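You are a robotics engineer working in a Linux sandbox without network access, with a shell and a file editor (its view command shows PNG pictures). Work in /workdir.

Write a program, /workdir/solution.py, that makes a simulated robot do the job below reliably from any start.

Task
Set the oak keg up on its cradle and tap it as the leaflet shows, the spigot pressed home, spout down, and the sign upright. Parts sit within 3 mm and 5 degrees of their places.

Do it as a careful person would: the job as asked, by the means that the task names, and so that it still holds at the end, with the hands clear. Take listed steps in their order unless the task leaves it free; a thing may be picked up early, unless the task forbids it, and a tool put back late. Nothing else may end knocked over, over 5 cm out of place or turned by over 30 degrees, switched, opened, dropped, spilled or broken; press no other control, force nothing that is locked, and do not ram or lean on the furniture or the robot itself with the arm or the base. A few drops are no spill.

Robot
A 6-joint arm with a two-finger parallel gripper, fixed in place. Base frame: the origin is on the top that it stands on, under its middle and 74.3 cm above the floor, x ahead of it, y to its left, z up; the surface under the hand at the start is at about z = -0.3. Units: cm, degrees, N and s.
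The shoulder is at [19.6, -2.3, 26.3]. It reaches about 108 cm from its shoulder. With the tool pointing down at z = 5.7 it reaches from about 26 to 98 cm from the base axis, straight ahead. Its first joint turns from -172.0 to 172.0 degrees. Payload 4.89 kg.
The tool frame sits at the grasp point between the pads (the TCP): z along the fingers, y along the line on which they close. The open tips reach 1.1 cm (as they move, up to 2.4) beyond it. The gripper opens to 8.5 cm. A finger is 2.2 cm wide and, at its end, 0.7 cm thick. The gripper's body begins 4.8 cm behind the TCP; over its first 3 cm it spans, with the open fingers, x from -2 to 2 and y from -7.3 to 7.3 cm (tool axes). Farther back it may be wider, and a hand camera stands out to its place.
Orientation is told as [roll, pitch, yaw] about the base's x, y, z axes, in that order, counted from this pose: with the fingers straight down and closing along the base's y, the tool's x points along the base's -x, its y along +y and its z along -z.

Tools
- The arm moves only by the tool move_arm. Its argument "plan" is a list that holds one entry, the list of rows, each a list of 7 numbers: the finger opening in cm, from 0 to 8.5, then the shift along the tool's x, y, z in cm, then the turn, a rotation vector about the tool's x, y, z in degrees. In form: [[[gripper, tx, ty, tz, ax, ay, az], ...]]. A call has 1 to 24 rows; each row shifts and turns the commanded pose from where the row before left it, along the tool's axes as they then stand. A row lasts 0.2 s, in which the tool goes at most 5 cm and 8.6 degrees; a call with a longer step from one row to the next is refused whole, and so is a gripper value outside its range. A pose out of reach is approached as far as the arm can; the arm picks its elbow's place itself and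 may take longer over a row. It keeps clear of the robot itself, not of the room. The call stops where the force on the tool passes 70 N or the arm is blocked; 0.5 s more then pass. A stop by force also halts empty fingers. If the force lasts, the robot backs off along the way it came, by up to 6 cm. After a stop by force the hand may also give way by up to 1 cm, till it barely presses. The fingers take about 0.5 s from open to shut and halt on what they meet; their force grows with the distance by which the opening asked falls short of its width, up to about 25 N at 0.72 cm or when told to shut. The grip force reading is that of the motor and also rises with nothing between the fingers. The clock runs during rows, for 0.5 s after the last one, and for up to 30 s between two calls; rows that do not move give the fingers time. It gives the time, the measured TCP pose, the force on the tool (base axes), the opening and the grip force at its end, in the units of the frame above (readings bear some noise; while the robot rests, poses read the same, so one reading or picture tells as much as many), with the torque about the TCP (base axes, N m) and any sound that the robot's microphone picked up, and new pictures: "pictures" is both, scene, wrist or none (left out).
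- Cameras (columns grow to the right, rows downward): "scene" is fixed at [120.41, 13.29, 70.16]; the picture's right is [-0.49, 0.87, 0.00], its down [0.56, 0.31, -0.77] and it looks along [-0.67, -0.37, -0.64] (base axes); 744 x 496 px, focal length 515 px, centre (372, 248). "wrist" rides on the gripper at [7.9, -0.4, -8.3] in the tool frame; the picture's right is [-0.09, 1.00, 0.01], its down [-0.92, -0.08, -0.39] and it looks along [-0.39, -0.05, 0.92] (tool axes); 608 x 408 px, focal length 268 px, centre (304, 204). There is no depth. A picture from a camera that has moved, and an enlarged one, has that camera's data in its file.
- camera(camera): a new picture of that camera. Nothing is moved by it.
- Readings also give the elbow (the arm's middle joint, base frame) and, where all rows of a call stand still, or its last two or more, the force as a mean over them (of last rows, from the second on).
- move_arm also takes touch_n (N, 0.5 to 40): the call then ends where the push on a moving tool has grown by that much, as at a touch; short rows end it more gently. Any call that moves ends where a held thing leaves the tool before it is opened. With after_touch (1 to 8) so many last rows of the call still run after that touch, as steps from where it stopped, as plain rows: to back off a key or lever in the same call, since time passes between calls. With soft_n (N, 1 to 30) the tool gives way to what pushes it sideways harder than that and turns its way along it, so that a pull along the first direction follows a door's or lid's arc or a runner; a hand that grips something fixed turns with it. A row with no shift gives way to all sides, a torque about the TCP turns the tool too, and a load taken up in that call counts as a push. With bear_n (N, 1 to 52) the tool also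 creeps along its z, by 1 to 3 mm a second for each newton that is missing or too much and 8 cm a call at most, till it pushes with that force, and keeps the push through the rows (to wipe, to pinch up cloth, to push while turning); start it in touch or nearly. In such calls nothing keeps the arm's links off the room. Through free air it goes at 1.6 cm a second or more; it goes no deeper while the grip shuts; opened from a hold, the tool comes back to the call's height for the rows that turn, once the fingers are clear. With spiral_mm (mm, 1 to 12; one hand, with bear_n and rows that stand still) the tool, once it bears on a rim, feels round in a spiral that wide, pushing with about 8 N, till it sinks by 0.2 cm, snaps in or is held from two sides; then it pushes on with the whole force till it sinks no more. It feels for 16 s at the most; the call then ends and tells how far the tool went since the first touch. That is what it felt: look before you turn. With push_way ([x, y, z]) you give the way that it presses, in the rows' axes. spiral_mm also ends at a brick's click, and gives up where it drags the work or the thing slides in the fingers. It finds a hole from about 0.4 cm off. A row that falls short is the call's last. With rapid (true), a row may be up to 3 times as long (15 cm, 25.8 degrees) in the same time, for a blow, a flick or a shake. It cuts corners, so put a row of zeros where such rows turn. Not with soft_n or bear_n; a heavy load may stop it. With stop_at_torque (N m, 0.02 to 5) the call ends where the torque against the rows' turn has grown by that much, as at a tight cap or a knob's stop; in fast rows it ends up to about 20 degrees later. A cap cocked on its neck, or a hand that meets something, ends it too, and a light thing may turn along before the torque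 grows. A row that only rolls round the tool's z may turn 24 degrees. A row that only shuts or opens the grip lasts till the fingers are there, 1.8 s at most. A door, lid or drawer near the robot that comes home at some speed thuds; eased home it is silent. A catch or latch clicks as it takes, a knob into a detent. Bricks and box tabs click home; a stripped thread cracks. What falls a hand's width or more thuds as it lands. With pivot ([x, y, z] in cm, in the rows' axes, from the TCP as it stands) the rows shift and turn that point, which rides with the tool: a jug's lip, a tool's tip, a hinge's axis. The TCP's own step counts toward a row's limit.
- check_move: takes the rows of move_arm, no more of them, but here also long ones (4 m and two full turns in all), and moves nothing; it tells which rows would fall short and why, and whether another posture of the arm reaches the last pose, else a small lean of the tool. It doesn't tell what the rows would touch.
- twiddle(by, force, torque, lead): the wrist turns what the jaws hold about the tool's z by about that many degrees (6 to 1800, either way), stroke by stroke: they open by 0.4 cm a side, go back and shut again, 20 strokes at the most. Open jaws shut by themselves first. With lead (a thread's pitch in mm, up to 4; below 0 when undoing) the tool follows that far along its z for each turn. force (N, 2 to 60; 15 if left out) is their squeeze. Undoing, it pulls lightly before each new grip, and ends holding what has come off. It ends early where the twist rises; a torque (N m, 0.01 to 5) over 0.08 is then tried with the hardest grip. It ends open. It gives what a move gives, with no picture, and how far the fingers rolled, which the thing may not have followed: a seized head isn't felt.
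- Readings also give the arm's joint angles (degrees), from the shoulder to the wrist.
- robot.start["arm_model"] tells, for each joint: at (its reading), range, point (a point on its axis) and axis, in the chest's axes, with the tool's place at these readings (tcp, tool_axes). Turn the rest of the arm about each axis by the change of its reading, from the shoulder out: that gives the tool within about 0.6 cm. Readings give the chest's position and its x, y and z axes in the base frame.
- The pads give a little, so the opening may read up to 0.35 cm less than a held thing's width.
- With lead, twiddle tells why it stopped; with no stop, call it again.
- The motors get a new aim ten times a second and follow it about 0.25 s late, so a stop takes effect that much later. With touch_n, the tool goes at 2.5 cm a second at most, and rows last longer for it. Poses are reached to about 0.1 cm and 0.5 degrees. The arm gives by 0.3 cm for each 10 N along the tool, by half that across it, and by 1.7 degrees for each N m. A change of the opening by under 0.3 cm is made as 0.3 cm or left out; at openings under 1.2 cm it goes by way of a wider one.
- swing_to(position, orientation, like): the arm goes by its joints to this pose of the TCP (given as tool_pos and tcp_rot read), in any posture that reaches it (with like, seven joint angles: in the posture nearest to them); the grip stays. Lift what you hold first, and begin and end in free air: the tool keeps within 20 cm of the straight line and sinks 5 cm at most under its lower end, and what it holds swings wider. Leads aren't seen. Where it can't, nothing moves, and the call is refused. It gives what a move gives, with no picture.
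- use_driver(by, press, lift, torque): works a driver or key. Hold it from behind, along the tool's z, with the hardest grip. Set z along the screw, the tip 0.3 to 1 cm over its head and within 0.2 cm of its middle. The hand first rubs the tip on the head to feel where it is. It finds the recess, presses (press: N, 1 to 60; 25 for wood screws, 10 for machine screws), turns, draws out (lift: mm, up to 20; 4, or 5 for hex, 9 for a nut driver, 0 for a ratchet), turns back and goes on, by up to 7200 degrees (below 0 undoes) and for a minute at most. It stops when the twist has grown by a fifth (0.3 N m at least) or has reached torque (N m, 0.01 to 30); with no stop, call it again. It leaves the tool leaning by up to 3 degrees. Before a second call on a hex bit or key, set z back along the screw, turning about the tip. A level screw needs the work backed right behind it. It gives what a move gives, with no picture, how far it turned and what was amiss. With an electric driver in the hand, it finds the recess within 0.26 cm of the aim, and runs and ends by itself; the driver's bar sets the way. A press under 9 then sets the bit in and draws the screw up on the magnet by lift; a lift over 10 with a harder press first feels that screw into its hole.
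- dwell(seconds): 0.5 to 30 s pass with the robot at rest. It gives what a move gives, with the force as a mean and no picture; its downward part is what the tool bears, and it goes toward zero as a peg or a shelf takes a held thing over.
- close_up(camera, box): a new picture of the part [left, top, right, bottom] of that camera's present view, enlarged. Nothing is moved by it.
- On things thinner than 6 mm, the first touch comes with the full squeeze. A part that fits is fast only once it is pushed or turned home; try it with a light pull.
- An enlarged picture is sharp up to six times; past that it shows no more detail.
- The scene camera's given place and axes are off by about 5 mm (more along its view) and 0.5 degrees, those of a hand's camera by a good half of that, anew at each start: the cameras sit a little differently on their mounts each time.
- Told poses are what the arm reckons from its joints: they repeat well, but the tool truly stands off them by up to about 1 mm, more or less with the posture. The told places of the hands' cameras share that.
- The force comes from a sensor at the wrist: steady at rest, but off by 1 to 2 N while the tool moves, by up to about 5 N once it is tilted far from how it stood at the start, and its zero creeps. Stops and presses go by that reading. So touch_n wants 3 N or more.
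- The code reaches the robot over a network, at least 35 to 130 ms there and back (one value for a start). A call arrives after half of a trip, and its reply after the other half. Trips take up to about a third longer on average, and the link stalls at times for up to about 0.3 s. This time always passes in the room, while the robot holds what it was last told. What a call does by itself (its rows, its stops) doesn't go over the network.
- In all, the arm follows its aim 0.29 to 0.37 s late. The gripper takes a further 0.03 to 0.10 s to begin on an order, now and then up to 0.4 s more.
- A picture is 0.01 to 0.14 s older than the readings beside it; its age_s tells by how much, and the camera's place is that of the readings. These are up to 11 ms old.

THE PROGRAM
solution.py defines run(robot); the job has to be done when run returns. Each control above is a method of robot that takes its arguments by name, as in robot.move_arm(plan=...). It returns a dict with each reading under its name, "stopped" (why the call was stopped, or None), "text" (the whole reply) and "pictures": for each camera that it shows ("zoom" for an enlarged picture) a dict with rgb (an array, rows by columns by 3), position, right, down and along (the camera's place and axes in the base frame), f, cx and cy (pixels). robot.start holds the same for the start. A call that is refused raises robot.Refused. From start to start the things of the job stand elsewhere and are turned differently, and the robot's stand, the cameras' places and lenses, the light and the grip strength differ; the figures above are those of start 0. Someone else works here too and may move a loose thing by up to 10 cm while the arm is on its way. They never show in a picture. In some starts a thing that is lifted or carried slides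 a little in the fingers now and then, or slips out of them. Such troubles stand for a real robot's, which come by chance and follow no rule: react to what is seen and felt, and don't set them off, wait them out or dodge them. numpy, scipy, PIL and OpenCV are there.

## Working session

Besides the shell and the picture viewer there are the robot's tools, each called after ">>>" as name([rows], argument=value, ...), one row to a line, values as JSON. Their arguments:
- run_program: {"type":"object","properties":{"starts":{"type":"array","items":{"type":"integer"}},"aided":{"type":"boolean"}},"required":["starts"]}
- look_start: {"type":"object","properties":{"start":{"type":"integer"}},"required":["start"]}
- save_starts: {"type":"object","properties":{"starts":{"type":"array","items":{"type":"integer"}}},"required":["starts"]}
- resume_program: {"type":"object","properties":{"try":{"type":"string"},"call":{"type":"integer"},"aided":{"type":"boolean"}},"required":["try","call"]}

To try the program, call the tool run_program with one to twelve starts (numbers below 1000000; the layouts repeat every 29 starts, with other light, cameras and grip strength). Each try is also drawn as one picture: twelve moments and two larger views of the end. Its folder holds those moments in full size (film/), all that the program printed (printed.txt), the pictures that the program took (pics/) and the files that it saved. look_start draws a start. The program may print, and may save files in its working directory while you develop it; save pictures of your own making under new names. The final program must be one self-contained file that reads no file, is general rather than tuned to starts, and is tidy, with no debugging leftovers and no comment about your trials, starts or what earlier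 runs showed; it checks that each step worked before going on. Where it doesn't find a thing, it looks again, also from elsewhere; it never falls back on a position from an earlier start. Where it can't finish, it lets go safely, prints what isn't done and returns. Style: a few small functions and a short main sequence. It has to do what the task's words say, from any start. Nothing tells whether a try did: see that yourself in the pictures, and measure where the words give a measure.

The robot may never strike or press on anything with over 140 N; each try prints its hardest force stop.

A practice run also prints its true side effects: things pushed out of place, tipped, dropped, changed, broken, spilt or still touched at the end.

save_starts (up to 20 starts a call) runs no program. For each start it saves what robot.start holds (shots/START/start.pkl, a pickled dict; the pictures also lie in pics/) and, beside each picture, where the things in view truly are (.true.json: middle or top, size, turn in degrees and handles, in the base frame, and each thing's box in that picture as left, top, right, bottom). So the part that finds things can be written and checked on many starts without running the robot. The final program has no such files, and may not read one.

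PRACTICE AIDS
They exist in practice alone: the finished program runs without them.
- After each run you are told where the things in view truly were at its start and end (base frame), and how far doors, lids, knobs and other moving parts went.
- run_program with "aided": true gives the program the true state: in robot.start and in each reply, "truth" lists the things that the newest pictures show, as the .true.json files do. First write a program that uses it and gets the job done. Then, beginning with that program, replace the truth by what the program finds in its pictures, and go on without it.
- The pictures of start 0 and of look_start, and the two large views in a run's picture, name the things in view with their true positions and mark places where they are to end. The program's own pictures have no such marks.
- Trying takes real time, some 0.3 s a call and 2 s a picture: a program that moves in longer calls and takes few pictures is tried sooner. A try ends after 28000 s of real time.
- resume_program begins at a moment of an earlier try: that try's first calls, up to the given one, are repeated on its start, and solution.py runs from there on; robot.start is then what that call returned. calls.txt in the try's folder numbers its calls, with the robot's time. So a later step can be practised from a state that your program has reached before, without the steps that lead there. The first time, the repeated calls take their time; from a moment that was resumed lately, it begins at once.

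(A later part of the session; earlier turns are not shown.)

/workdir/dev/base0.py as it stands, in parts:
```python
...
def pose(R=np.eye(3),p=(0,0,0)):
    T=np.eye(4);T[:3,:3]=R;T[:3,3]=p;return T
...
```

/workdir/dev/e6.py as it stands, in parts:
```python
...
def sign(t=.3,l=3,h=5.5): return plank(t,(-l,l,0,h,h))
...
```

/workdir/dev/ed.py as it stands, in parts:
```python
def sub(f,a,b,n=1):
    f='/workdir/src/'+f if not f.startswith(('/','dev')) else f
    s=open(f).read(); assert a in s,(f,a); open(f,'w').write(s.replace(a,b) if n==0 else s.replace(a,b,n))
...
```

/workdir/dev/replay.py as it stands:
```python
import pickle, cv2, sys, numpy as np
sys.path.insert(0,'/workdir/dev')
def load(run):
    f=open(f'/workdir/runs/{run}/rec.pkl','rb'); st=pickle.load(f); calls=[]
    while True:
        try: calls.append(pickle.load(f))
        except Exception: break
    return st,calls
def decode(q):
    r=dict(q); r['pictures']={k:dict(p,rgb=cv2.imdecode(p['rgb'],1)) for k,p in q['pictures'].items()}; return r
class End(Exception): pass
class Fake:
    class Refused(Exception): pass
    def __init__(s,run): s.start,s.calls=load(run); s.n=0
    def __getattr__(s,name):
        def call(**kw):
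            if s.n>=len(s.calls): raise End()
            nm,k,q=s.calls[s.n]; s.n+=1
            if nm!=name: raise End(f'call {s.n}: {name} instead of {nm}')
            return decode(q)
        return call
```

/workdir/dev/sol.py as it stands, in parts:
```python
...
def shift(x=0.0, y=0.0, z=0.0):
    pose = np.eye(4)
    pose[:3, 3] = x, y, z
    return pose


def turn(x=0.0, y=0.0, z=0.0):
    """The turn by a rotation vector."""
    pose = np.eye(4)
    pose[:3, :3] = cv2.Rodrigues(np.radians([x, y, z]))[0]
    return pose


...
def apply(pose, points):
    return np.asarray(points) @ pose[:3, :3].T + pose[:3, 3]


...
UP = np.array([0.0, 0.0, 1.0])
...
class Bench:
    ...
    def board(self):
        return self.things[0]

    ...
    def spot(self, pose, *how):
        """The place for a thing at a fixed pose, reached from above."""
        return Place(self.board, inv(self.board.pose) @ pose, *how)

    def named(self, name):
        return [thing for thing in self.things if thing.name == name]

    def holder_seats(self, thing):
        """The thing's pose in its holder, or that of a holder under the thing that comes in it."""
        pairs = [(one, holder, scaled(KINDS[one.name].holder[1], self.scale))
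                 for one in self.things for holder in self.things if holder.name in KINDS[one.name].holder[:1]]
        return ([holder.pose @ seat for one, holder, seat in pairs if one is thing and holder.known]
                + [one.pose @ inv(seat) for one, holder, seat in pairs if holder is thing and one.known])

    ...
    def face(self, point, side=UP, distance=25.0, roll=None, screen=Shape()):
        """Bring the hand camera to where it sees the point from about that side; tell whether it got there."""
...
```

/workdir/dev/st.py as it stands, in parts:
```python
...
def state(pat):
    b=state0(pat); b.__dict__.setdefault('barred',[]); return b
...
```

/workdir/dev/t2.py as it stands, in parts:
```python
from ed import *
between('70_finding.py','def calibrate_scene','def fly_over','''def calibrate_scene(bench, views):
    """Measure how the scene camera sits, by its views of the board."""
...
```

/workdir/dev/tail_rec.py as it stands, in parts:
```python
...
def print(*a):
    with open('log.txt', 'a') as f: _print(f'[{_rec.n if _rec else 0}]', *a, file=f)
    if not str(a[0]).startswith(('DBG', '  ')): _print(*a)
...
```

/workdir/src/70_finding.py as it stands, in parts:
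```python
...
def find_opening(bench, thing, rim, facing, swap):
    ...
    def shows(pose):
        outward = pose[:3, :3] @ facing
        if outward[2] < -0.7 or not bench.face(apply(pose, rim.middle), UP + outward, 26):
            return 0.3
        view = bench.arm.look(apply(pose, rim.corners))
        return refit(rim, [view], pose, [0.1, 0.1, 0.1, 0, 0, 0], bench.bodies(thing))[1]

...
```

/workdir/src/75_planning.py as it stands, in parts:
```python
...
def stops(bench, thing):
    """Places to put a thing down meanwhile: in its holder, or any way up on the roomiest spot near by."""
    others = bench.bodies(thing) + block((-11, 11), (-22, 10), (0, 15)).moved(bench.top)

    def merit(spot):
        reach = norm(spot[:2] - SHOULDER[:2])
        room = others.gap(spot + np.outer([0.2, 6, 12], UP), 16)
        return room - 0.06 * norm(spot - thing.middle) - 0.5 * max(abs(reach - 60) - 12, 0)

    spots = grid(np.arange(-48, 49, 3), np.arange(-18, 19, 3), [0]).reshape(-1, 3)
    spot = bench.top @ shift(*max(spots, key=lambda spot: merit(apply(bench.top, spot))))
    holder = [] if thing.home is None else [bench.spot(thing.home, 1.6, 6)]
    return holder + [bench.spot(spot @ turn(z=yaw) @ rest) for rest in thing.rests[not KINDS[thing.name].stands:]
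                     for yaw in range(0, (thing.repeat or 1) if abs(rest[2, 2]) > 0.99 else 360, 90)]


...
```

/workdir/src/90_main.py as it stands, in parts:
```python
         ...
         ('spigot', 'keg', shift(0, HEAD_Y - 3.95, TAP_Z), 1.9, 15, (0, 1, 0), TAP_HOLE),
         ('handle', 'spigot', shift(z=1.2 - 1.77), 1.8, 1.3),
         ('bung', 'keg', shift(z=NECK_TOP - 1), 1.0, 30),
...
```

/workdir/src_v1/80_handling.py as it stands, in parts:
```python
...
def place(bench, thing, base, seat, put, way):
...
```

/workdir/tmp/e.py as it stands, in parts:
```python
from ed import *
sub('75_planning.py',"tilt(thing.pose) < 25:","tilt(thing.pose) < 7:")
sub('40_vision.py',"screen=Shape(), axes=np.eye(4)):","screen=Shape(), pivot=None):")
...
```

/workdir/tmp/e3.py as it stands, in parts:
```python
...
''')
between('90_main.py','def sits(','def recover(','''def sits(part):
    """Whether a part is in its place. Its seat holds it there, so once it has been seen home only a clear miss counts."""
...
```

>>> run_program(starts=[34,71,44,61,76,64], aided=true)

```text
start 34: the program ran to its end; ended at 1176 s after 731 calls; force stops 1, the hardest at 85 N; side effects: none; picture: runs/049_start34/film.png
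truly, at the start (base frame, cm): cradle rail middle [63.0, -9.6, 1.1], turned -125.0 degrees; cradle saddle middle [54.9, -58.7, 1.9], turned 86.0 degrees; cradle rail middle [52.8, -27.7, 1.1], turned 134.0 degrees; cradle saddle middle [30.0, -26.8, 1.9], turned -4.0 degrees; small oak keg middle [105.2, -25.5, 7.0], turned -178.0 degrees; spigot handle middle [44.8, -41.6, 1.2], turned 90.0 degrees; wooden bung middle [88.1, -4.3, 0.5], turned -31.0 degrees; vent peg middle [67.7, -36.9, 0.9], turned 44.0 degrees; copper drip dish middle [100.1, -37.7, 0.4], turned 26.0 degrees; chalk sign middle [42.1, -37.9, 2.3], turned -178.0 degrees; wooden spigot middle [64.0, -41.3, 2.2], turned -178.0 degrees
truly, at the end (base frame, cm): cradle rail middle [75.9, -27.6, 1.9], turned -88.0 degrees; cradle saddle middle [80.1, -23.1, 3.8], turned 2.0 degrees; cradle rail middle [84.6, -27.3, 1.9], turned 92.0 degrees; cradle saddle middle [80.5, -31.9, 3.8], turned -178.0 degrees; small oak keg middle [80.3, -27.6, 10.8], turned -178.0 degrees; spigot handle middle [80.0, -16.8, 8.7], turned -178.0 degrees; wooden bung middle [80.4, -27.6, 18.1], turned -45.0 degrees; vent peg middle [80.4, -27.6, 19.4], turned 97.0 degrees; copper drip dish middle [79.8, -16.7, 1.1], turned -48.0 degrees; chalk sign middle [73.3, -15.3, 2.6], turned -178.0 degrees; wooden spigot middle [80.0, -18.9, 6.4], turned -178.0 degrees
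the arm was stopped: stopped in row 16: the force on the tool passed its limit at 85 N (the readings are from after the stop); the commanded pose is now the measured one
the keg does not sit in the hand as it should
The keg is set up and tapped.
real 1131 s, robot 885 s, cpu 187

start 71: the program ran to its end; ended at 928 s after 633 calls; force stops 0; side effects: none; picture: runs/049_start71/film.png
truly, at the start (base frame, cm): cradle rail middle [33.8, -39.5, 1.1], turned -135.0 degrees; cradle saddle middle [23.9, -21.5, 1.8], turned -155.0 degrees; cradle rail middle [59.9, -6.2, 1.1], turned -130.0 degrees; cradle saddle middle [31.7, -8.3, 1.8], turned -12.0 degrees; small oak keg middle [68.0, 18.2, 6.8], turned -141.0 degrees; spigot handle middle [20.9, -3.3, 1.2], turned 30.0 degrees; wooden bung middle [81.2, 13.6, 0.5], turned -160.0 degrees; vent peg middle [12.8, -24.4, 0.9], turned -76.0 degrees; copper drip dish middle [80.4, 32.1, 0.4], turned 94.0 degrees; chalk sign middle [25.2, -29.8, 2.2], turned -141.0 degrees; wooden spigot middle [44.6, -19.4, 2.2], turned -141.0 degrees
truly, at the end (base frame, cm): cradle rail middle [46.0, -1.1, 1.9], turned -51.0 degrees; cradle saddle middle [46.6, 4.9, 3.7], turned -141.0 degrees; cradle rail middle [52.5, 4.2, 1.9], turned -51.0 degrees; cradle saddle middle [52.0, -1.7, 3.7], turned 39.0 degrees; small oak keg middle [49.3, 1.6, 10.5], turned -141.0 degrees; spigot handle middle [42.6, 9.7, 8.5], turned -140.0 degrees; wooden bung middle [49.4, 1.6, 17.6], turned -10.0 degrees; vent peg middle [49.4, 1.6, 18.9], turned 73.0 degrees; copper drip dish middle [42.6, 9.7, 1.1], turned 163.0 degrees; chalk sign middle [36.7, 6.9, 2.6], turned -141.0 degrees; wooden spigot middle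 [43.9, 8.1, 6.3], turned -141.0 degrees
the rail has slipped out
the arm was stopped: stopped in row 1: the held thing left the tool; the commanded pose is now the measured one
The keg is set up and tapped.
real 860 s, robot 701 s, cpu 104

start 44: the program ran to its end; ended at 1056 s after 703 calls; force stops 0; side effects: none; picture: runs/049_start44/film.png
truly, at the start (base frame, cm): cradle rail middle [62.1, -24.7, 1.8], turned 94.0 degrees; cradle saddle middle [15.6, -35.6, 2.6], turned -95.0 degrees; cradle rail middle [28.1, -20.3, 1.8], turned -104.0 degrees; cradle saddle middle [1.3, -31.3, 2.6], turned -102.0 degrees; small oak keg middle [72.6, -37.0, 7.9], turned 176.0 degrees; spigot handle middle [14.6, -47.9, 1.9], turned 44.0 degrees; wooden bung middle [69.8, -21.3, 1.1], turned 10.0 degrees; vent peg middle [42.1, -46.4, 1.5], turned -87.0 degrees; copper drip dish middle [90.7, -47.8, 1.0], turned 86.0 degrees; chalk sign middle [8.5, -42.5, 3.0], turned 176.0 degrees; wooden spigot middle [30.1, -48.4, 3.0], turned 176.0 degrees
truly, at the end (base frame, cm): cradle rail middle [43.1, -36.0, 2.6], turned 86.0 degrees; cradle saddle middle [48.0, -31.8, 4.6], turned 176.0 degrees; cradle rail middle [52.0, -36.7, 2.6], turned 86.0 degrees; cradle saddle middle [47.3, -40.9, 4.6], turned 176.0 degrees; small oak keg middle [47.6, -36.4, 11.8], turned 176.0 degrees; spigot handle middle [48.5, -25.2, 9.6], turned 176.0 degrees; wooden bung middle [47.6, -36.4, 19.4], turned -52.0 degrees; vent peg middle [47.7, -36.4, 20.8], turned 85.0 degrees; copper drip dish middle [48.3, -25.0, 1.8], turned -18.0 degrees; chalk sign middle [41.7, -23.1, 3.4], turned -4.0 degrees; wooden spigot middle [48.3, -27.4, 7.3], turned 176.0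 degrees
the rail has slipped out
there is no way to put the saddle there
The keg is set up and tapped.
real 954 s, robot 800 s, cpu 107

start 61: the program ran to its end; ended at 1074 s after 698 calls; force stops 0; side effects: none; picture: runs/049_start61/film.png
truly, at the start (base frame, cm): cradle rail middle [7.5, 54.0, 1.6], turned -96.0 degrees; cradle saddle middle [13.2, 20.4, 2.3], turned 71.0 degrees; cradle rail middle [50.9, 12.6, 1.6], turned 124.0 degrees; cradle saddle middle [23.5, -3.0, 2.3], turned 136.0 degrees; small oak keg middle [21.7, 71.4, 7.3], turned -83.0 degrees; spigot handle middle [26.3, 11.6, 1.6], turned 61.0 degrees; wooden bung middle [37.3, 96.2, 0.9], turned -30.0 degrees; vent peg middle [31.5, 34.3, 1.3], turned 126.0 degrees; copper drip dish middle [5.0, 66.3, 0.8], turned 128.0 degrees; chalk sign middle [39.0, 9.5, 2.7], turned -83.0 degrees; wooden spigot middle [40.6, 31.4, 2.7], turned -83.0 degrees; keg leaflet middle [55.8, 43.6, 12.6], turned -74.0 degrees
truly, at the end (base frame, cm): cradle rail middle [25.9, 42.5, 2.3], turned -173.0 degrees; cradle saddle middle [21.2, 46.3, 4.1], turned 97.0 degrees; cradle rail middle [25.0, 50.9, 2.3], turned -173.0 degrees; cradle saddle middle [29.7, 47.2, 4.1], turned -83.0 degrees; small oak keg middle [25.5, 46.8, 10.9], turned -83.0 degrees; spigot handle middle [15.1, 45.5, 8.9], turned -83.0 degrees; wooden bung middle [25.5, 46.8, 18.0], turned -153.0 degrees; vent peg middle [25.5, 46.8, 19.3], turned 91.0 degrees; copper drip dish middle [15.0, 45.5, 1.6], turned 24.0 degrees; chalk sign middle [14.4, 39.0, 3.0], turned 97.0 degrees; wooden spigot middle [17.1, 45.8, 6.7], turned -83.0 degrees
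the handle is not where it was
the sign is not where it was
The keg is set up and tapped.
real 995 s, robot 834 s, cpu 112

start 76: the program ran to its end; ended at 1059 s after 677 calls; force stops 0; side effects: none; picture: runs/049_start76/film.png
truly, at the start (base frame, cm): cradle rail middle [16.5, -61.9, 1.8], turned -157.0 degrees; cradle saddle middle [36.6, -18.2, 2.5], turned 160.0 degrees; cradle rail middle [23.6, -36.4, 1.8], turned 97.0 degrees; cradle saddle middle [12.5, -31.0, 2.5], turned -12.0 degrees; small oak keg middle [68.6, -40.8, 7.7], turned 174.0 degrees; spigot handle middle [-2.4, -30.3, 1.9], turned 109.0 degrees; wooden bung middle [60.4, -29.2, 1.1], turned 168.0 degrees; vent peg middle [16.8, -19.7, 1.5], turned -114.0 degrees; copper drip dish middle [83.2, -21.6, 1.0], turned -54.0 degrees; chalk sign middle [4.4, -44.1, 2.9], turned 174.0 degrees; wooden spigot middle [25.7, -50.7, 2.9], turned 174.0 degrees; keg leaflet middle [55.3, -62.9, 12.4], turned 176.0 degrees
truly, at the end (base frame, cm): cradle rail middle [39.3, -38.8, 2.6], turned -96.0 degrees; cradle saddle middle [43.2, -43.7, 4.5], turned -6.0 degrees; cradle rail middle [48.0, -39.8, 2.6], turned 84.0 degrees; cradle saddle middle [44.2, -34.9, 4.5], turned -6.0 degrees; small oak keg middle [43.7, -39.3, 11.5], turned 174.0 degrees; spigot handle middle [44.8, -28.5, 9.4], turned -6.0 degrees; wooden bung middle [43.7, -39.4, 18.9], turned -29.0 degrees; vent peg middle [43.7, -39.4, 20.2], turned 83.0 degrees; copper drip dish middle [44.9, -28.3, 1.8], turned -169.0 degrees; chalk sign middle [38.4, -26.1, 3.3], turned -6.0 degrees; wooden spigot middle [44.6, -30.6, 7.1], turned 174.0 degrees
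there is no way to the handle
there is no way to the handle
The keg is set up and tapped.
real 1002 s, robot 810 s, cpu 137

start 64: the program ran to its end; ended at 1320 s after 894 calls; force stops 0; side effects: none; picture: runs/049_start64/film.png
truly, at the start (base frame, cm): cradle rail middle [28.8, -29.6, 1.5], turned 176.0 degrees; cradle saddle middle [31.0, -35.0, 2.2], turned 5.0 degrees; cradle rail middle [25.7, -42.9, 1.5], turned 21.0 degrees; cradle saddle middle [31.2, -60.7, 2.2], turned -72.0 degrees; small oak keg middle [33.3, 9.9, 7.2], turned -89.0 degrees; spigot handle middle [44.3, -53.5, 2.0], turned -83.0 degrees; wooden bung middle [41.9, 30.7, 0.8], turned -157.0 degrees; vent peg middle [49.8, -44.6, 1.2], turned 150.0 degrees; copper drip dish middle [25.0, 29.1, 0.7], turned -110.0 degrees; chalk sign middle [37.7, -21.1, 3.7], turned -175.0 degrees; wooden spigot middle [48.2, -31.7, 2.6], turned -89.0 degrees; keg leaflet middle [63.6, -11.8, 12.0], turned -95.0 degrees
truly, at the end (base frame, cm): cradle rail middle [34.7, -10.8, 2.2], turned -179.0 degrees; cradle saddle middle [39.1, -15.1, 4.1], turned -89.0 degrees; cradle rail middle [34.9, -19.4, 2.2], turned -179.0 degrees; cradle saddle middle [30.5, -15.2, 4.1], turned 91.0 degrees; small oak keg middle [34.9, -15.2, 11.0], turned -89.0 degrees; spigot handle middle [24.1, -15.3, 8.9], turned 91.0 degrees; wooden bung middle [34.9, -15.2, 18.2], turned -170.0 degrees; vent peg middle [34.9, -15.3, 19.6], turned -100.0 degrees; copper drip dish middle [23.9, -15.3, 1.5], turned -89.0 degrees; chalk sign middle [22.5, -21.7, 2.9], turned 91.0 degrees; wooden spigot middle [26.3, -15.3, 6.7], turned -89.0 degrees; keg leaflet middle [63.6, -11.8, 12.0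], turned -95.0 degrees
there is no way to put the spigot there
The keg is set up and tapped.
real 1194 s, robot 973 s, cpu 162
```

```bash
cd /workdir && ./S 049 | cut -c1-330; W=170 ./L 049_start34 | grep -B14 -A28 "force on the tool" | head -70
```

```text
## 049_start34
keg.84 o.66 rac.85 rai.87 rai.9 sad.94 sad.92 sta.9 spi.95 sig.87 dis.95 o.80 bun.95 peg.91 han.94 keg.88 o.03 | hold min 0.06
167:rail spiral 199:rail 229:saddle 260:saddle 290:dish spiral 323:keg 
  336 STOP stopped in row 16: the force on the tool passed its limit at 85 N 
  336 the arm was stopped: stopped in row 16: the force on the tool passed its limit at 85 N (the readings are from after the stop); the commanded pose is n 358:keg 
  376 the keg does not sit in the hand as it should 428:keg 463:spigot <snap> pull -0.38 pull -0.13 509:handle 557:bung 605:bung[0.01 0.11 3.37] 620:peg 675:sign final keg [0.16 0.24 0.11] True final handle [0.16 0.25 0.4] True 
  731 The keg is set up and tapped. 
  731 real 1131 s, robot 885 s, cpu 187
## 049_start44
keg.81 o.70 rac.86 rai.88 rai.86 sad.93 sad.91 sta.77 spi.94 sig.87 dis.91 o.80 bun.93 peg.84 han.93 | hold min 0.73
172:rail 204:rail 237:rail 
  249 STOP stopped in row 12: the held thing left the tool; the commanded po 
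  249 the rail has slipped out 259:rail 289:saddle 
  300 there is no way to put the saddle there 320:saddle 350:saddle 382:dish 414:keg 444:spigot <snap> pull -0.40 pull -0.18 490:handle J J 541:bung 589:peg 644:sign 
  703 The keg is set up and tapped. 
  703 real 954 s, robot 800 s, cpu 107
## 049_start61
keg.85 o.70 rac.88 rai.89 rai.91 sad.94 sad.92 sta.82 spi.96 sig.92 dis.95 o.80 bun.95 peg.93 han.93 sig.92 | hold min 0.71
169:rail 199:rail spiral 233:saddle 274:saddle 305:dish 336:keg 369:spigot <snap> pull -0.60 pull -0.18 416:handle 
  421 the handle is not where it was 430:handle 481:bung J 532:bung[0.32 0.34 4.8] 548:peg 602:sign 
  607 the sign is not where it was 638:sign spiral final saddle [-0.16 0.21 0.33] True final handle [0.16 0.23 0.72] True 
  698 The keg is set up and tapped. 
  698 real 995 s, robot 834 s, cpu 112
## 049_start64
keg.86 o.70 rac.91 rai.92 rai.91 sad.91 sad.93 sta.86 spi.96 sig.92 dis.96 o.80 bun.95 peg.94 han.34 t han t.34 han t.35 han t.38 han t.04 han t.85 | hold min 0.7
240:rail 268:rail 303:rail 335:saddle 367:saddle 398:dish spiral 435:keg 467:spigot 
  477 there is no way to put the spigot there 495:spigot J <snap> pull -0.16 pull -0.10 546:handle 605:handle[0.24 0.24 1.09] 653:handle[0.23 0.24 0.44] J 701:keg[0.23 0.25 0.95] 735:bung 782:peg 836:sign final keg [0.18 0.21 0.11] True 
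  894 The keg is set up and tapped. 
  894 real 1194 s, robot 973 s, cpu 162
## 049_start71
keg.84 o.70 rac.87 rai.87 rai.9 sad.93 sad.93 sta.79 spi.95 sig.91 dis.94 o.80 bun.95 peg.9 han.94 | hold min 0.69
167:rail spiral 209:rail 
  228 the rail has slipped out 
  230 STOP stopped in row 1: the held thing left the tool; the commanded pos 
  230 the arm was stopped: stopped in row 1: the held thing left the tool; the commanded pose is now the measured one 240:saddle 275:saddle 307:dish 341:keg 373:spigot <snap> pull -0.32 419:handle 474:bung 520:peg 574:sign spiral 
  633 The keg is set up and tapped. 
  633 real 860 s, robot 701 s, cpu 104
## 049_start76
keg.85 o.70 rac.91 rai.87 rai.86 sad.92 sad.92 sta.79 spi.94 sig.85 dis.95 o.80 bun.92 peg.85 han.93 | hold min 0.72
167:rail spiral 199:rail 230:saddle 262:saddle spiral 296:dish 328:keg 360:spigot <snap> pull -0.39 pull -0.09 406:handle 
  413 there is no way to the handle 413:handle 
  417 there is no way to the handle 417:handle 453:handle J 501:bung 549:bung[0.23 0.23 1.82] 565:peg 619:sign final keg [0.19 0.21 0.08] True 
  677 The keg is set up and tapped. 
  677 real 1002 s, robot 810 s, cpu 137
[309] base [0.03 -0.02 0. 0.04 0.04 0.02] 0.58
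[310] over [-0.05 0.06 1.13 0.05 0.04 -0.] [0.1 3. -2.3]
[311] down [-0.03 0.02 0.64 0.05 0.04 -0.] [0.7 1.6 -1.4]
[312] down [0.06 0.04 0.55 0.05 0.04 -0.] [-0.4 1.3 -1.]
[313] STOP stopped in row 2: it sank and bears again, or is held from two sides; the commanded pose is now the measured one
[313] spiral [0.19 -0.1 -0.08 -0.39 -0.66 -1.35] [0.89 -1.97 5.22]
[319] register [0.04 0.01 -0.01 0. 0. -0.01] 0.76
[323] register [0.03 -0.01 -0.01 0. 0. -0.03] 0.79
[323] seen dish [-0.07 0.11 0.05 0.44 0.77 -0.31] 0.93
[323] inspected dish [0.1 -0.01 -0.03 0.1 0.06 -0.]
[323] ==== keg [1.05 25.35 179.99]
[328] before keg [-0.03 0.02 0.03 -0.11 -0.32 0.16] 0.82 lean 41 cost 48 0
[330] grip 3.67 3.86 [0.72 2.31 -1.56] None
[333] hold [0.05 0.04 0.03 0.58 0.14 -0.3] 0.68 0.86 0.79
[336] STOP stopped in row 16: the force on the tool passed its limit at 85 N (the readings are from after the stop); the commanded pose is now the measured one
[336] the arm was stopped: stopped in row 16: the force on the tool passed its limit at 85 N (the readings are from after the stop); the commanded pose is now the measure
[343] hold [0.17 0.23 0.03 2.09 -0.83 -0.73] 0.15 0.17 0.26
[354] neck 0.65 0.14
[358] necks [(340, 0.77)]
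[358] seen keg [-0. 1.25 0.03 0.67 -22.41 1.1] 0.87
[358] ==== keg [2.28 24.98 178.63]
[363] before keg [0. 0.03 0.04 0.33 -0.25 0.43] 0.83 lean 55 cost 49 0
[365] grip 3.83 3.86 [0.81 3.19 0.12] None
[369] hold [0.93 -0.17 0.29 -1.54 -6.8 0.01] 0.21 0.85 0.77
[376] hold [0.13 0.02 0.02 0.51 -1.16 1.27] 0.1 0.06 0.12
[376] the keg does not sit in the hand as it should
[382] hold [0.14 0.1 0.02 1.1 -1.13 1.22] 0.12 0.07 0.14
[393] neck 0.04 0.02
[393] seen keg [-0.47 0.15 0.08 0.97 8.33 -0.38] 0.04
[415] neck 0.76 0.06
[422] necks [(185, 0.36), (190, 0.82), (195, 0.82), (200, 0.3)]
[422] found keg [4] 0.88 [48.34 -8.97 5.7] 44.9
[425] opening 0.03383994075977119
[428] ==== keg [19.65 37.21 143.6]
[434] before keg [0.11 -0.04 -0.1 0.01 -0.01 -0.] 0.9 lean 45 cost 15 0
[436] grip 3.83 3.86 [0.28 -2.52 -2.26] None
[440] hold [-0.28 0.04 -0.12 0.49 2.88 -0.14] 0.4 0.88 0.88
[447] hold [0.17 -0.04 0.02 -0.27 -1.31 -0.06] 0.58 0.87 0.84
[447] base [-0.03 0.01 -0. 0. -0. -0.01] 0.49
[448] over [0.06 -0.03 2.13 -0.05 -0.44 0.16] [0.6 0. -6.4]
[449] base [-0.01 0.02 -0.02 0.01 -0.01 -0.] 0.5
[451] over [-0.08 -0.04 1.78 0.04 0.26 0.16] [0.7 -0.1 -6.3]
[452] down [-0.04 -0.03 0.03 0.04 0.26 0.16] [0. -0.3 -6.5]
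[458] register [0.01 0.01 0.01 0. 0. 0.04] 0.73
```

```bash
cd /workdir && W=170 ./L 049_start34 | head -8; cat dev/pics.py; cat > tmp/t7.py <<'E'
from st import *
s,c=load('049_start34')
for n in range(330,345):
    nm,kw,r=c[n-1]; print(n,nm,len(kw.get('plan',[[]])[0]),r.get('tool_pos'),r.get('tcp_rot'),r.get('joint angles'),r.get('wrist_force'),r.get('width'),r.get('heard'))
b=state('049_start34/state_323*')
print([n for n in range(68,90) if c[n-1][0]=='close_up'])
E
./P tmp/t7.py
```

```text
[24] calib 6 [0.076 -0.499 -0.216 -0.035 -0.001 0.1 0.179 0.617 0.084 0.281 0.154] 1.7282715045502939 0.9644494049315787
[31] leaflet 2 0.97 0.96 [81.8 -57.2 11.9]
[79] neck 0.84 0.79
[79] found keg [2] 0.84 [105.21 -25.49 6.88] 1.5
[82] opening 0.6666666666666666
[89] calib 8 [0.014 0.015 -0.025 -0.008 -0.001 0.1 0.134 0.662 0.056 0.276 0.164] 2.1137493871930535 0.9637093840527036
[95] found rack [2] 0.85 [58.66 -39.36 0.52] 0.6
[101] found rail [2] 0.87 [52.81 -27.69 1.07] 0.1
# pics.py run base n1 n2 ... : tile the pictures of these calls
import sys,glob; from replay import *; import util
run=sorted(glob.glob(f'/workdir/runs/{sys.argv[1]}*'))[-1].split('/')[-1]; st,calls=load(run); base=int(sys.argv[2]); ims=[]
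for n in sys.argv[3:]:
    n=int(n)
    while not calls[n-base-1][2]['pictures']: n-=1
    im=list(decode(calls[n-base-1][2])['pictures'].values())[0]['rgb'].copy(); cv2.putText(im,str(n),(5,20),0,.7,(255,255,0),2); ims.append(cv2.resize(im,(486,326),interpolation=cv2.INTER_AREA))
util.tile(ims,3,'/workdir/tmp/a.png')
330 move_arm 1 [104.62, -24.88, 14.47] [-1.2, -41.2, -42.0] [-17.8, 76.6, 0.0, 27.7, 142.5, 106.8, 18.8] [0.4, 2.3, -1.8] 3.67 None
331 move_arm 5 [104.56, -24.87, 17.64] [-1.2, -41.1, -42.0] [-17.8, 74.3, 0.0, 27.6, 140.1, 106.8, 18.8] [0.9, 1.9, -7.6] 3.67 None
332 close_up 0 None None None None None None
333 close_up 0 None None None None None None
334 check_move 20 None None None None None None
335 move_arm 24 [60.15, -12.58, 30.57] [3.5, 36.6, 80.8] [-12.0, 15.0, 0.0, 100.7, 113.5, 126.7, -90.9] [0.0, 2.0, -8.0] 3.73 None
336 move_arm 16 [54.17, -12.29, 12.57] [61.5, 32.3, 136.0] [-6.0, 37.7, 0.0, 105.0, 102.6, 148.2, -99.6] [-2.0, 0.9, 0.0] 3.73 None
337 check_move 21 None None None None None None
338 move_arm 24 [83.93, -18.27, 31.62] [-30.8, 6.6, 21.1] [-14.6, 39.4, 0.0, 64.4, 118.1, 118.3, -41.1] [-0.2, 2.7, -7.6] 3.73 None
339 move_arm 18 [104.55, -24.88, 19.03] [-1.0, -41.9, -42.0] [-17.8, 73.2, 0.0, 28.3, 140.5, 106.8, 18.6] [1.2, 2.1, -6.1] 3.73 None
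340 check_move 2 None None None None None None
341 move_arm 6 [104.56, -24.88, 19.01] [-0.9, -41.9, -42.0] [-17.8, 73.2, 0.0, 28.3, 140.5, 106.8, 18.6] [0.7, 2.1, -6.2] 3.73 None
342 close_up 0 None None None None None None
343 close_up 0 None None None None None None
344 move_arm 24 [104.49, -24.9, 15.03] [-0.9, -41.9, -42.1] [-17.8, 75.6, 0.0, 29.4, 144.1, 106.8, 18.6] [0.8, 2.0, -3.9] 3.73 None
[68, 72, 73, 76, 79, 82, 85]
```

```bash
cd /workdir && ./P dev/pics.py 049_start34 0 76 79 82 332 333 342 343 425 376
```

```text
(no output)
```

View /workdir/tmp/a.png

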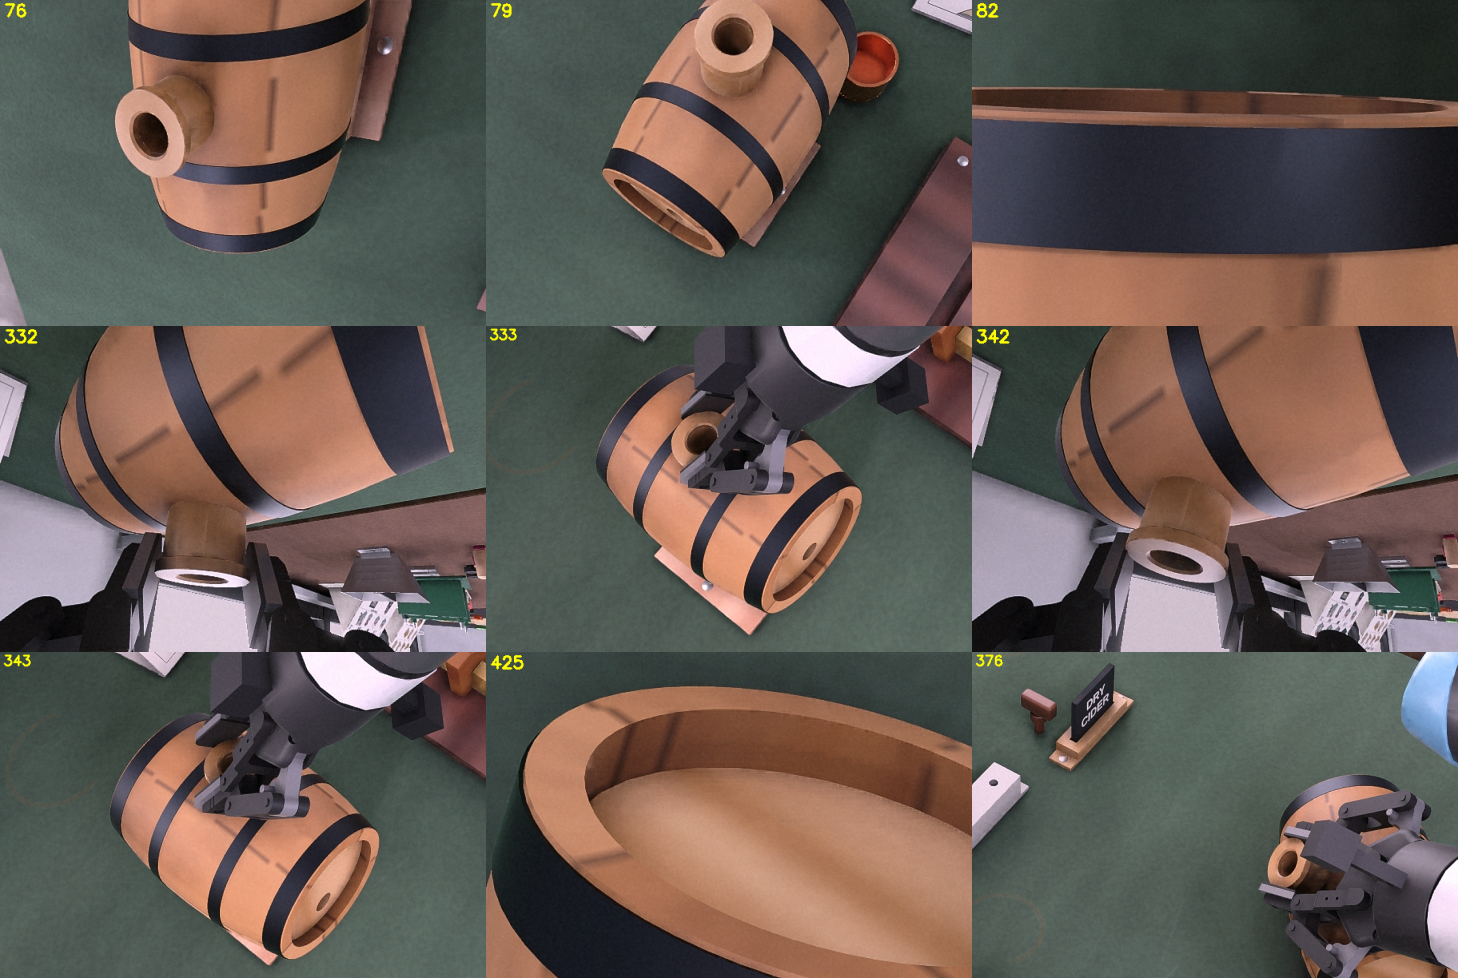

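```bash
cd /workdir && W=150 ./L 049_start64 | awk -F'[][]' '$2>=467 && $2<=736' | grep -v "register\|step\|neighbour" | head -90
```

```text
[467] neck 0.86 0.76
[467] seen keg [0.02 0.07 -0.12 -0.2 0.16 -0.07] 0.86
[467] inspected keg [0.02 0.07 -0.06 -0.11 0.08 0.07]
[467] ==== spigot [-21.76 27.82 3.13]
[472] before spigot [-0.04 0.03 -0.01 0.15 0.02 0.01] 0.94 lean 3 cost 15 5
[474] grip 2.28 2.29 [0.31 -0.47 -0.13] None
[477] hold [-0.01 -0.02 0.03 0.23 -0.03 0.03] 0.86 0.8 0.88
[477] there is no way to put the spigot there
[483] hold [0. -0.01 -0.01 -0.3 -0.02 0.05] 0.86 0.8 0.86
[483] base [0. 0. 0. 0. 0. -0.] 0.01
[484] over [-0.01 -0.17 2.26 0.08 -0.04 0.09] [0.5 -0.7 -0.4]
[485] base [0. 0. 0. 0. 0. -0.] 0.0
[486] over [0.02 -0.14 1.87 0.08 -0.04 0.09] [0.1 -0.7 -0.4]
[487] down [0.02 0.02 0.02 0.08 -0.04 0.09] [0.4 -0.7 0.4]
[495] seen spigot [0.03 -0.04 -0.04 0.08 -0. 0.13] 0.95
[495] inspected spigot [0.05 -0.02 -0.02 0.15 -0.04 0.22]
[495] ==== spigot [-21.74 27.83 2.98]
[500] before spigot [-0.03 -0.04 0.05 0.15 0.03 0.02] 0.91 lean 7 cost 19 6
[502] grip 2.28 2.29 [0.01 -0.6 0.07] None
[505] hold [0.03 -0.03 0.06 -0.1 0.13 0.25] 0.79 0.82 0.89
[514] hold [-0.02 0.02 -0.06 -1.6 -0.03 0.12] 0.68 0.81 0.82
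[514] base [-0.03 -0.02 0. -0. -0. 0.] 0.6
[515] over [-0.04 -2.53 0.02 -0.41 -0.09 0.01] [-0.3 -1.2 -0.4]
[516] base [0. 0. -0. -0. 0. 0.] 0.0
[517] over [0.01 -2.17 -0. 0.19 0.2 -0.03] [-0.4 -0.6 -0.3]
[529] SOUND heard: snap
[529] pull -0.16358948640986082
[530] pull -0.1040583888171513
[546] also keg [0.01 0.06 0.08 0.31 0.03 0.83] 0.84
[546] seen spigot [0.17 0.2 -0.27 0.49 -0.16 0.56] 0.9
[546] inspected spigot [0.07 -0.02 -0.18 0.36 -0.09 -0.11]
[546] ==== handle [-6.89 43.51 5.55]
[551] before handle [-0.01 0.03 0.01 -0.12 0. -0.13] 0.86 lean 10 cost 44 0
[553] grip 3.25 3.25 [-0.23 -1.09 -0.05] None
[556] stuck [-0.69 -1.16 -11.85]
[559] stuck [-0.19 -1.58 -12.26]
[562] stuck [-0.28 -1.17 -11.61]
[565] stuck [-0.38 -0.66 -11.76]
[571] hold [-0.07 0.05 -0.57 2.38 0.46 2.14] 0.35 0.86 0.83
[578] hold [0.02 0.01 -0.01 0.13 0.27 0.04] 0.73 0.7 0.71
[578] base [-0.09 0.02 0.09 -0.02 -0.01 -0.03] 0.73
[579] over [-0.03 0.03 2.44 0.1 -0.17 -0.06] [0.8 -0.3 -1.1]
[580] base [-0.08 0.01 0.09 -0.01 -0.01 -0.01] 0.7
[581] over [-0.02 0.06 2.05 0.09 -0.17 -0.07] [0.1 -0.3 -1.1]
[605] also keg [0.07 0.05 -0.09 -0.16 -0.11 -0.12] 0.83
[605] also spigot [-0.03 0. 0.07 -0.12 0.33 0.15] 0.82
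[605] seen handle [-0.03 -0.01 0.14 -0.42 0.59 -0.81] 0.88
[605] inspected handle [-0.01 -0.03 0.24 -0.31 0.09 -1.04]
[605] ==== handle [0.24 0.24 1.09]
[610] before handle [-0.03 0.04 -0. 0.05 -0.02 -0.02] 0.83 lean 10 cost 59 52
[612] grip 3.25 3.25 [0.56 -0.82 -0.63] None
[618] hold [-0.03 0.02 0.05 0.63 0.2 0.12] 0.81 0.74 0.78
[624] hold [0.03 0. 0.01 -0.13 -0.16 -0.15] 0.68 0.75 0.8
[624] base [-0.01 0.07 0.05 -0.01 -0. 0.03] 0.82
[625] over [0.03 -0.03 2.38 -0.16 0.32 0.34] [0.5 -0.7 -1.3]
[626] base [-0.04 0.07 0.04 -0.01 -0.01 0.02] 0.76
[630] over [-0.03 -0.1 1.95 -0.47 -0.17 -0.06] [0.9 -0.6 -1.7]
[653] also keg [-0. 0.02 -0.01 0.02 -0.13 0.2] 0.82
[653] also spigot [0.02 0.01 0.02 0. 0.01 0.14] 0.83
[653] seen handle [-0.03 -0.05 -0.01 0.01 0.17 0.07] 0.89
[653] inspected handle [-0.06 -0.07 0.23 -0.37 0.08 -0.23]
[653] ==== handle [0.23 0.24 0.44]
[658] before handle [-0.02 0.05 -0.01 0.11 -0.04 0.1] 0.8 lean 10 cost 74 52
[660] grip 3.25 3.25 [0.3 -0.14 -0.65] None
[666] hold [-0.01 -0.02 0.02 0.67 0.05 0.06] 0.79 0.74 0.81
[672] hold [0. 0.03 -0.04 -0.04 0.09 -0.15] 0.8 0.75 0.8
[672] base [-0.06 0.02 0.01 -0. -0.01 -0.04] 0.84
[673] over [0.1 0.02 2.46 0.18 -0.19 -0.11] [0.8 -1. -1.2]
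[674] base [-0.06 0.03 0.02 -0. -0. -0.04] 0.78
[676] over [-0.02 0.06 2.04 0.17 -0.2 -0.11] [0.1 -0.4 -1.6]
[701] also keg [-0.02 0.04 -0. 0.09 0.03 -0.04] 0.82
[701] also spigot [-0.01 0.04 0. 0.12 -0.06 -0.02] 0.82
[701] seen handle [-0.07 -0.01 0.11 -0.34 0.28 -0.16] 0.87
[701] inspected handle [-0.07 -0.05 0.21 -0.28 0.13 -0.29]
[701] ==== keg [0.23 0.25 0.95]
[706] before keg [-0.01 -0.04 0.05 0.11 0.34 0.] 0.91 lean 0 cost 15 0
[708] grip 3.81 3.82 [-0.1 -0.42 -0.9] None
[711] hold [-0.01 0.06 -0.03 0.09 0.15 0.12] 0.76 0.88 0.86
[717] hold [0.02 -0.04 0.04 -0.09 -0.16 0.06] 0.76 0.91 0.87
[717] base [0.06 -0. 0. -0. 0. 0.1] 0.5
[718] over [0.09 -0.02 2.14 0.16 -0.18 0.02] [-0.7 -0.4 -5.8]
[719] base [0.08 0.01 0. -0. 0. 0.08] 0.5
[720] over [0.07 0.01 1.77 0.16 -0.18 0.05] [-0.1 -0.7 -6.1]
[721] down [0.06 0.05 0.05 0.16 -0.18 0.05] [-0.2 -0.6 -6.3]
[735] also spigot [-0.04 0.04 -0.01 -0.62 0.71 -0.] 0.79
[735] also handle [0. 0.07 -0.07 -0.17 0.02 0.22] 0.91
[735] neck 0.88 0.81
[735] seen keg [-0.08 0.06 -0.12 -0.22 0.25 0.06] 0.88
[735] inspected keg [0.05 0.12 -0.06 -0.06 0.07 0.19]
[735] ==== bung [-17.49 49.55 0.06]
```

```bash
cd /workdir && cat > tmp/e1.py <<'E'
from ed import *
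sub('70_finding.py',"not bench.face(apply(pose, rim.middle), UP + outward, 26):","not bench.face(apply(pose, rim.middle), outward + 0.3 * UP, 26):")
sub('75_planning.py','''    """Places to put a thing down meanwhile: in its holder, or any way up on the roomiest spot near by."""
    others''','''    """Places to put a thing down meanwhile: in its holder, or any way up on the roomiest spot near by."""
    if thing.name == 'keg':         # it is too heavy to be held out sideways
        return [bench.spot(thing.home @ turn(z=yaw), 1.6, 6) for yaw in (0, 180)]
    others''')
E
./P tmp/e1.py; ./build.sh; cat > dev/bias.py <<'E'
# believed minus true positions of the fitted parts, in the board frame
from st import *
D={}
for f in sorted(sum((glob.glob(f'/workdir/runs/{p}*/') for p in sys.argv[1:]),[])):
    L=glob.glob(f+'state_*sign.pkl')
    if not L: continue
    b=state(max(L).split('runs/')[1]); s,c=load(f.split('/')[-2]); T={}
    for nm,k,r in c[-60:]:
        for t in r.get('truth') or []: T[t['name']]=t
    R=b.board.pose[:3,:3]
    for n,tn in dict(keg='small oak keg',bung='wooden bung',peg='vent peg',handle='spigot handle',dish='copper drip dish',spigot='wooden spigot').items():
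        th=b.named(n)[0]
        if tn in T and th.fitted: D.setdefault(n,[]).append(np.r_[(th.middle-T[tn]['centre'])@R,(T[tn]['centre']-apply(th.place.goal,th.shape.middle))@R])
for n,v in D.items(): v=np.array(v); print(n,len(v),v.mean(0),v.std(0),np.abs(v).max(0))
E
./P dev/bias.py 038 039 047 049
```

```text
keg 22 [-0.01  0.   -0.14 -0.01  0.05  0.06] [0.05 0.05 0.06 0.1  0.07 0.05] [0.13 0.12 0.28 0.2  0.18 0.2 ]
bung 22 [ 0.    0.02 -0.09  0.01  0.01  0.08] [0.04 0.05 0.06 0.07 0.07 0.07] [0.09 0.14 0.22 0.14 0.18 0.3 ]
peg 22 [-0.02  0.02 -0.03  0.01 -0.    0.09] [0.05 0.04 0.05 0.06 0.06 0.05] [0.1  0.13 0.18 0.14 0.13 0.22]
handle 22 [-0.   -0.04 -0.03  0.01  0.04  0.17] [0.07 0.05 0.06 0.1  0.08 0.07] [0.2  0.15 0.17 0.2  0.17 0.38]
dish 22 [-0.   -0.02 -0.07 -0.01  0.    0.03] [0.05 0.05 0.06 0.08 0.09 0.05] [0.11 0.11 0.2  0.18 0.15 0.13]
spigot 22 [-0.03 -0.04 -0.12  0.02 -0.07  0.11] [0.07 0.05 0.05 0.05 0.06 0.07] [0.14 0.16 0.25 0.13 0.15 0.27]
```

```bash
cd /workdir && cat > tmp/e1.py <<'E'
from ed import *
sub('75_planning.py',"[bench.spot(thing.home @ turn(z=yaw), 1.6, 6) for yaw in (0, 180)]","[bench.spot(seat @ turn(z=yaw), 1.6, 6) for seat in bench.holder_seats(thing) for yaw in (0, 180)]")
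sub('90_main.py',"shift(z=1.2 - 1.77), 1.8, 1.3)","shift(z=-0.47), 1.7, 1.3)")
E
./P tmp/e1.py; ./build.sh; rm -rf runs/00* runs/01* runs/02[0-9]*; du -sh runs
```

```text
14G	runs
```

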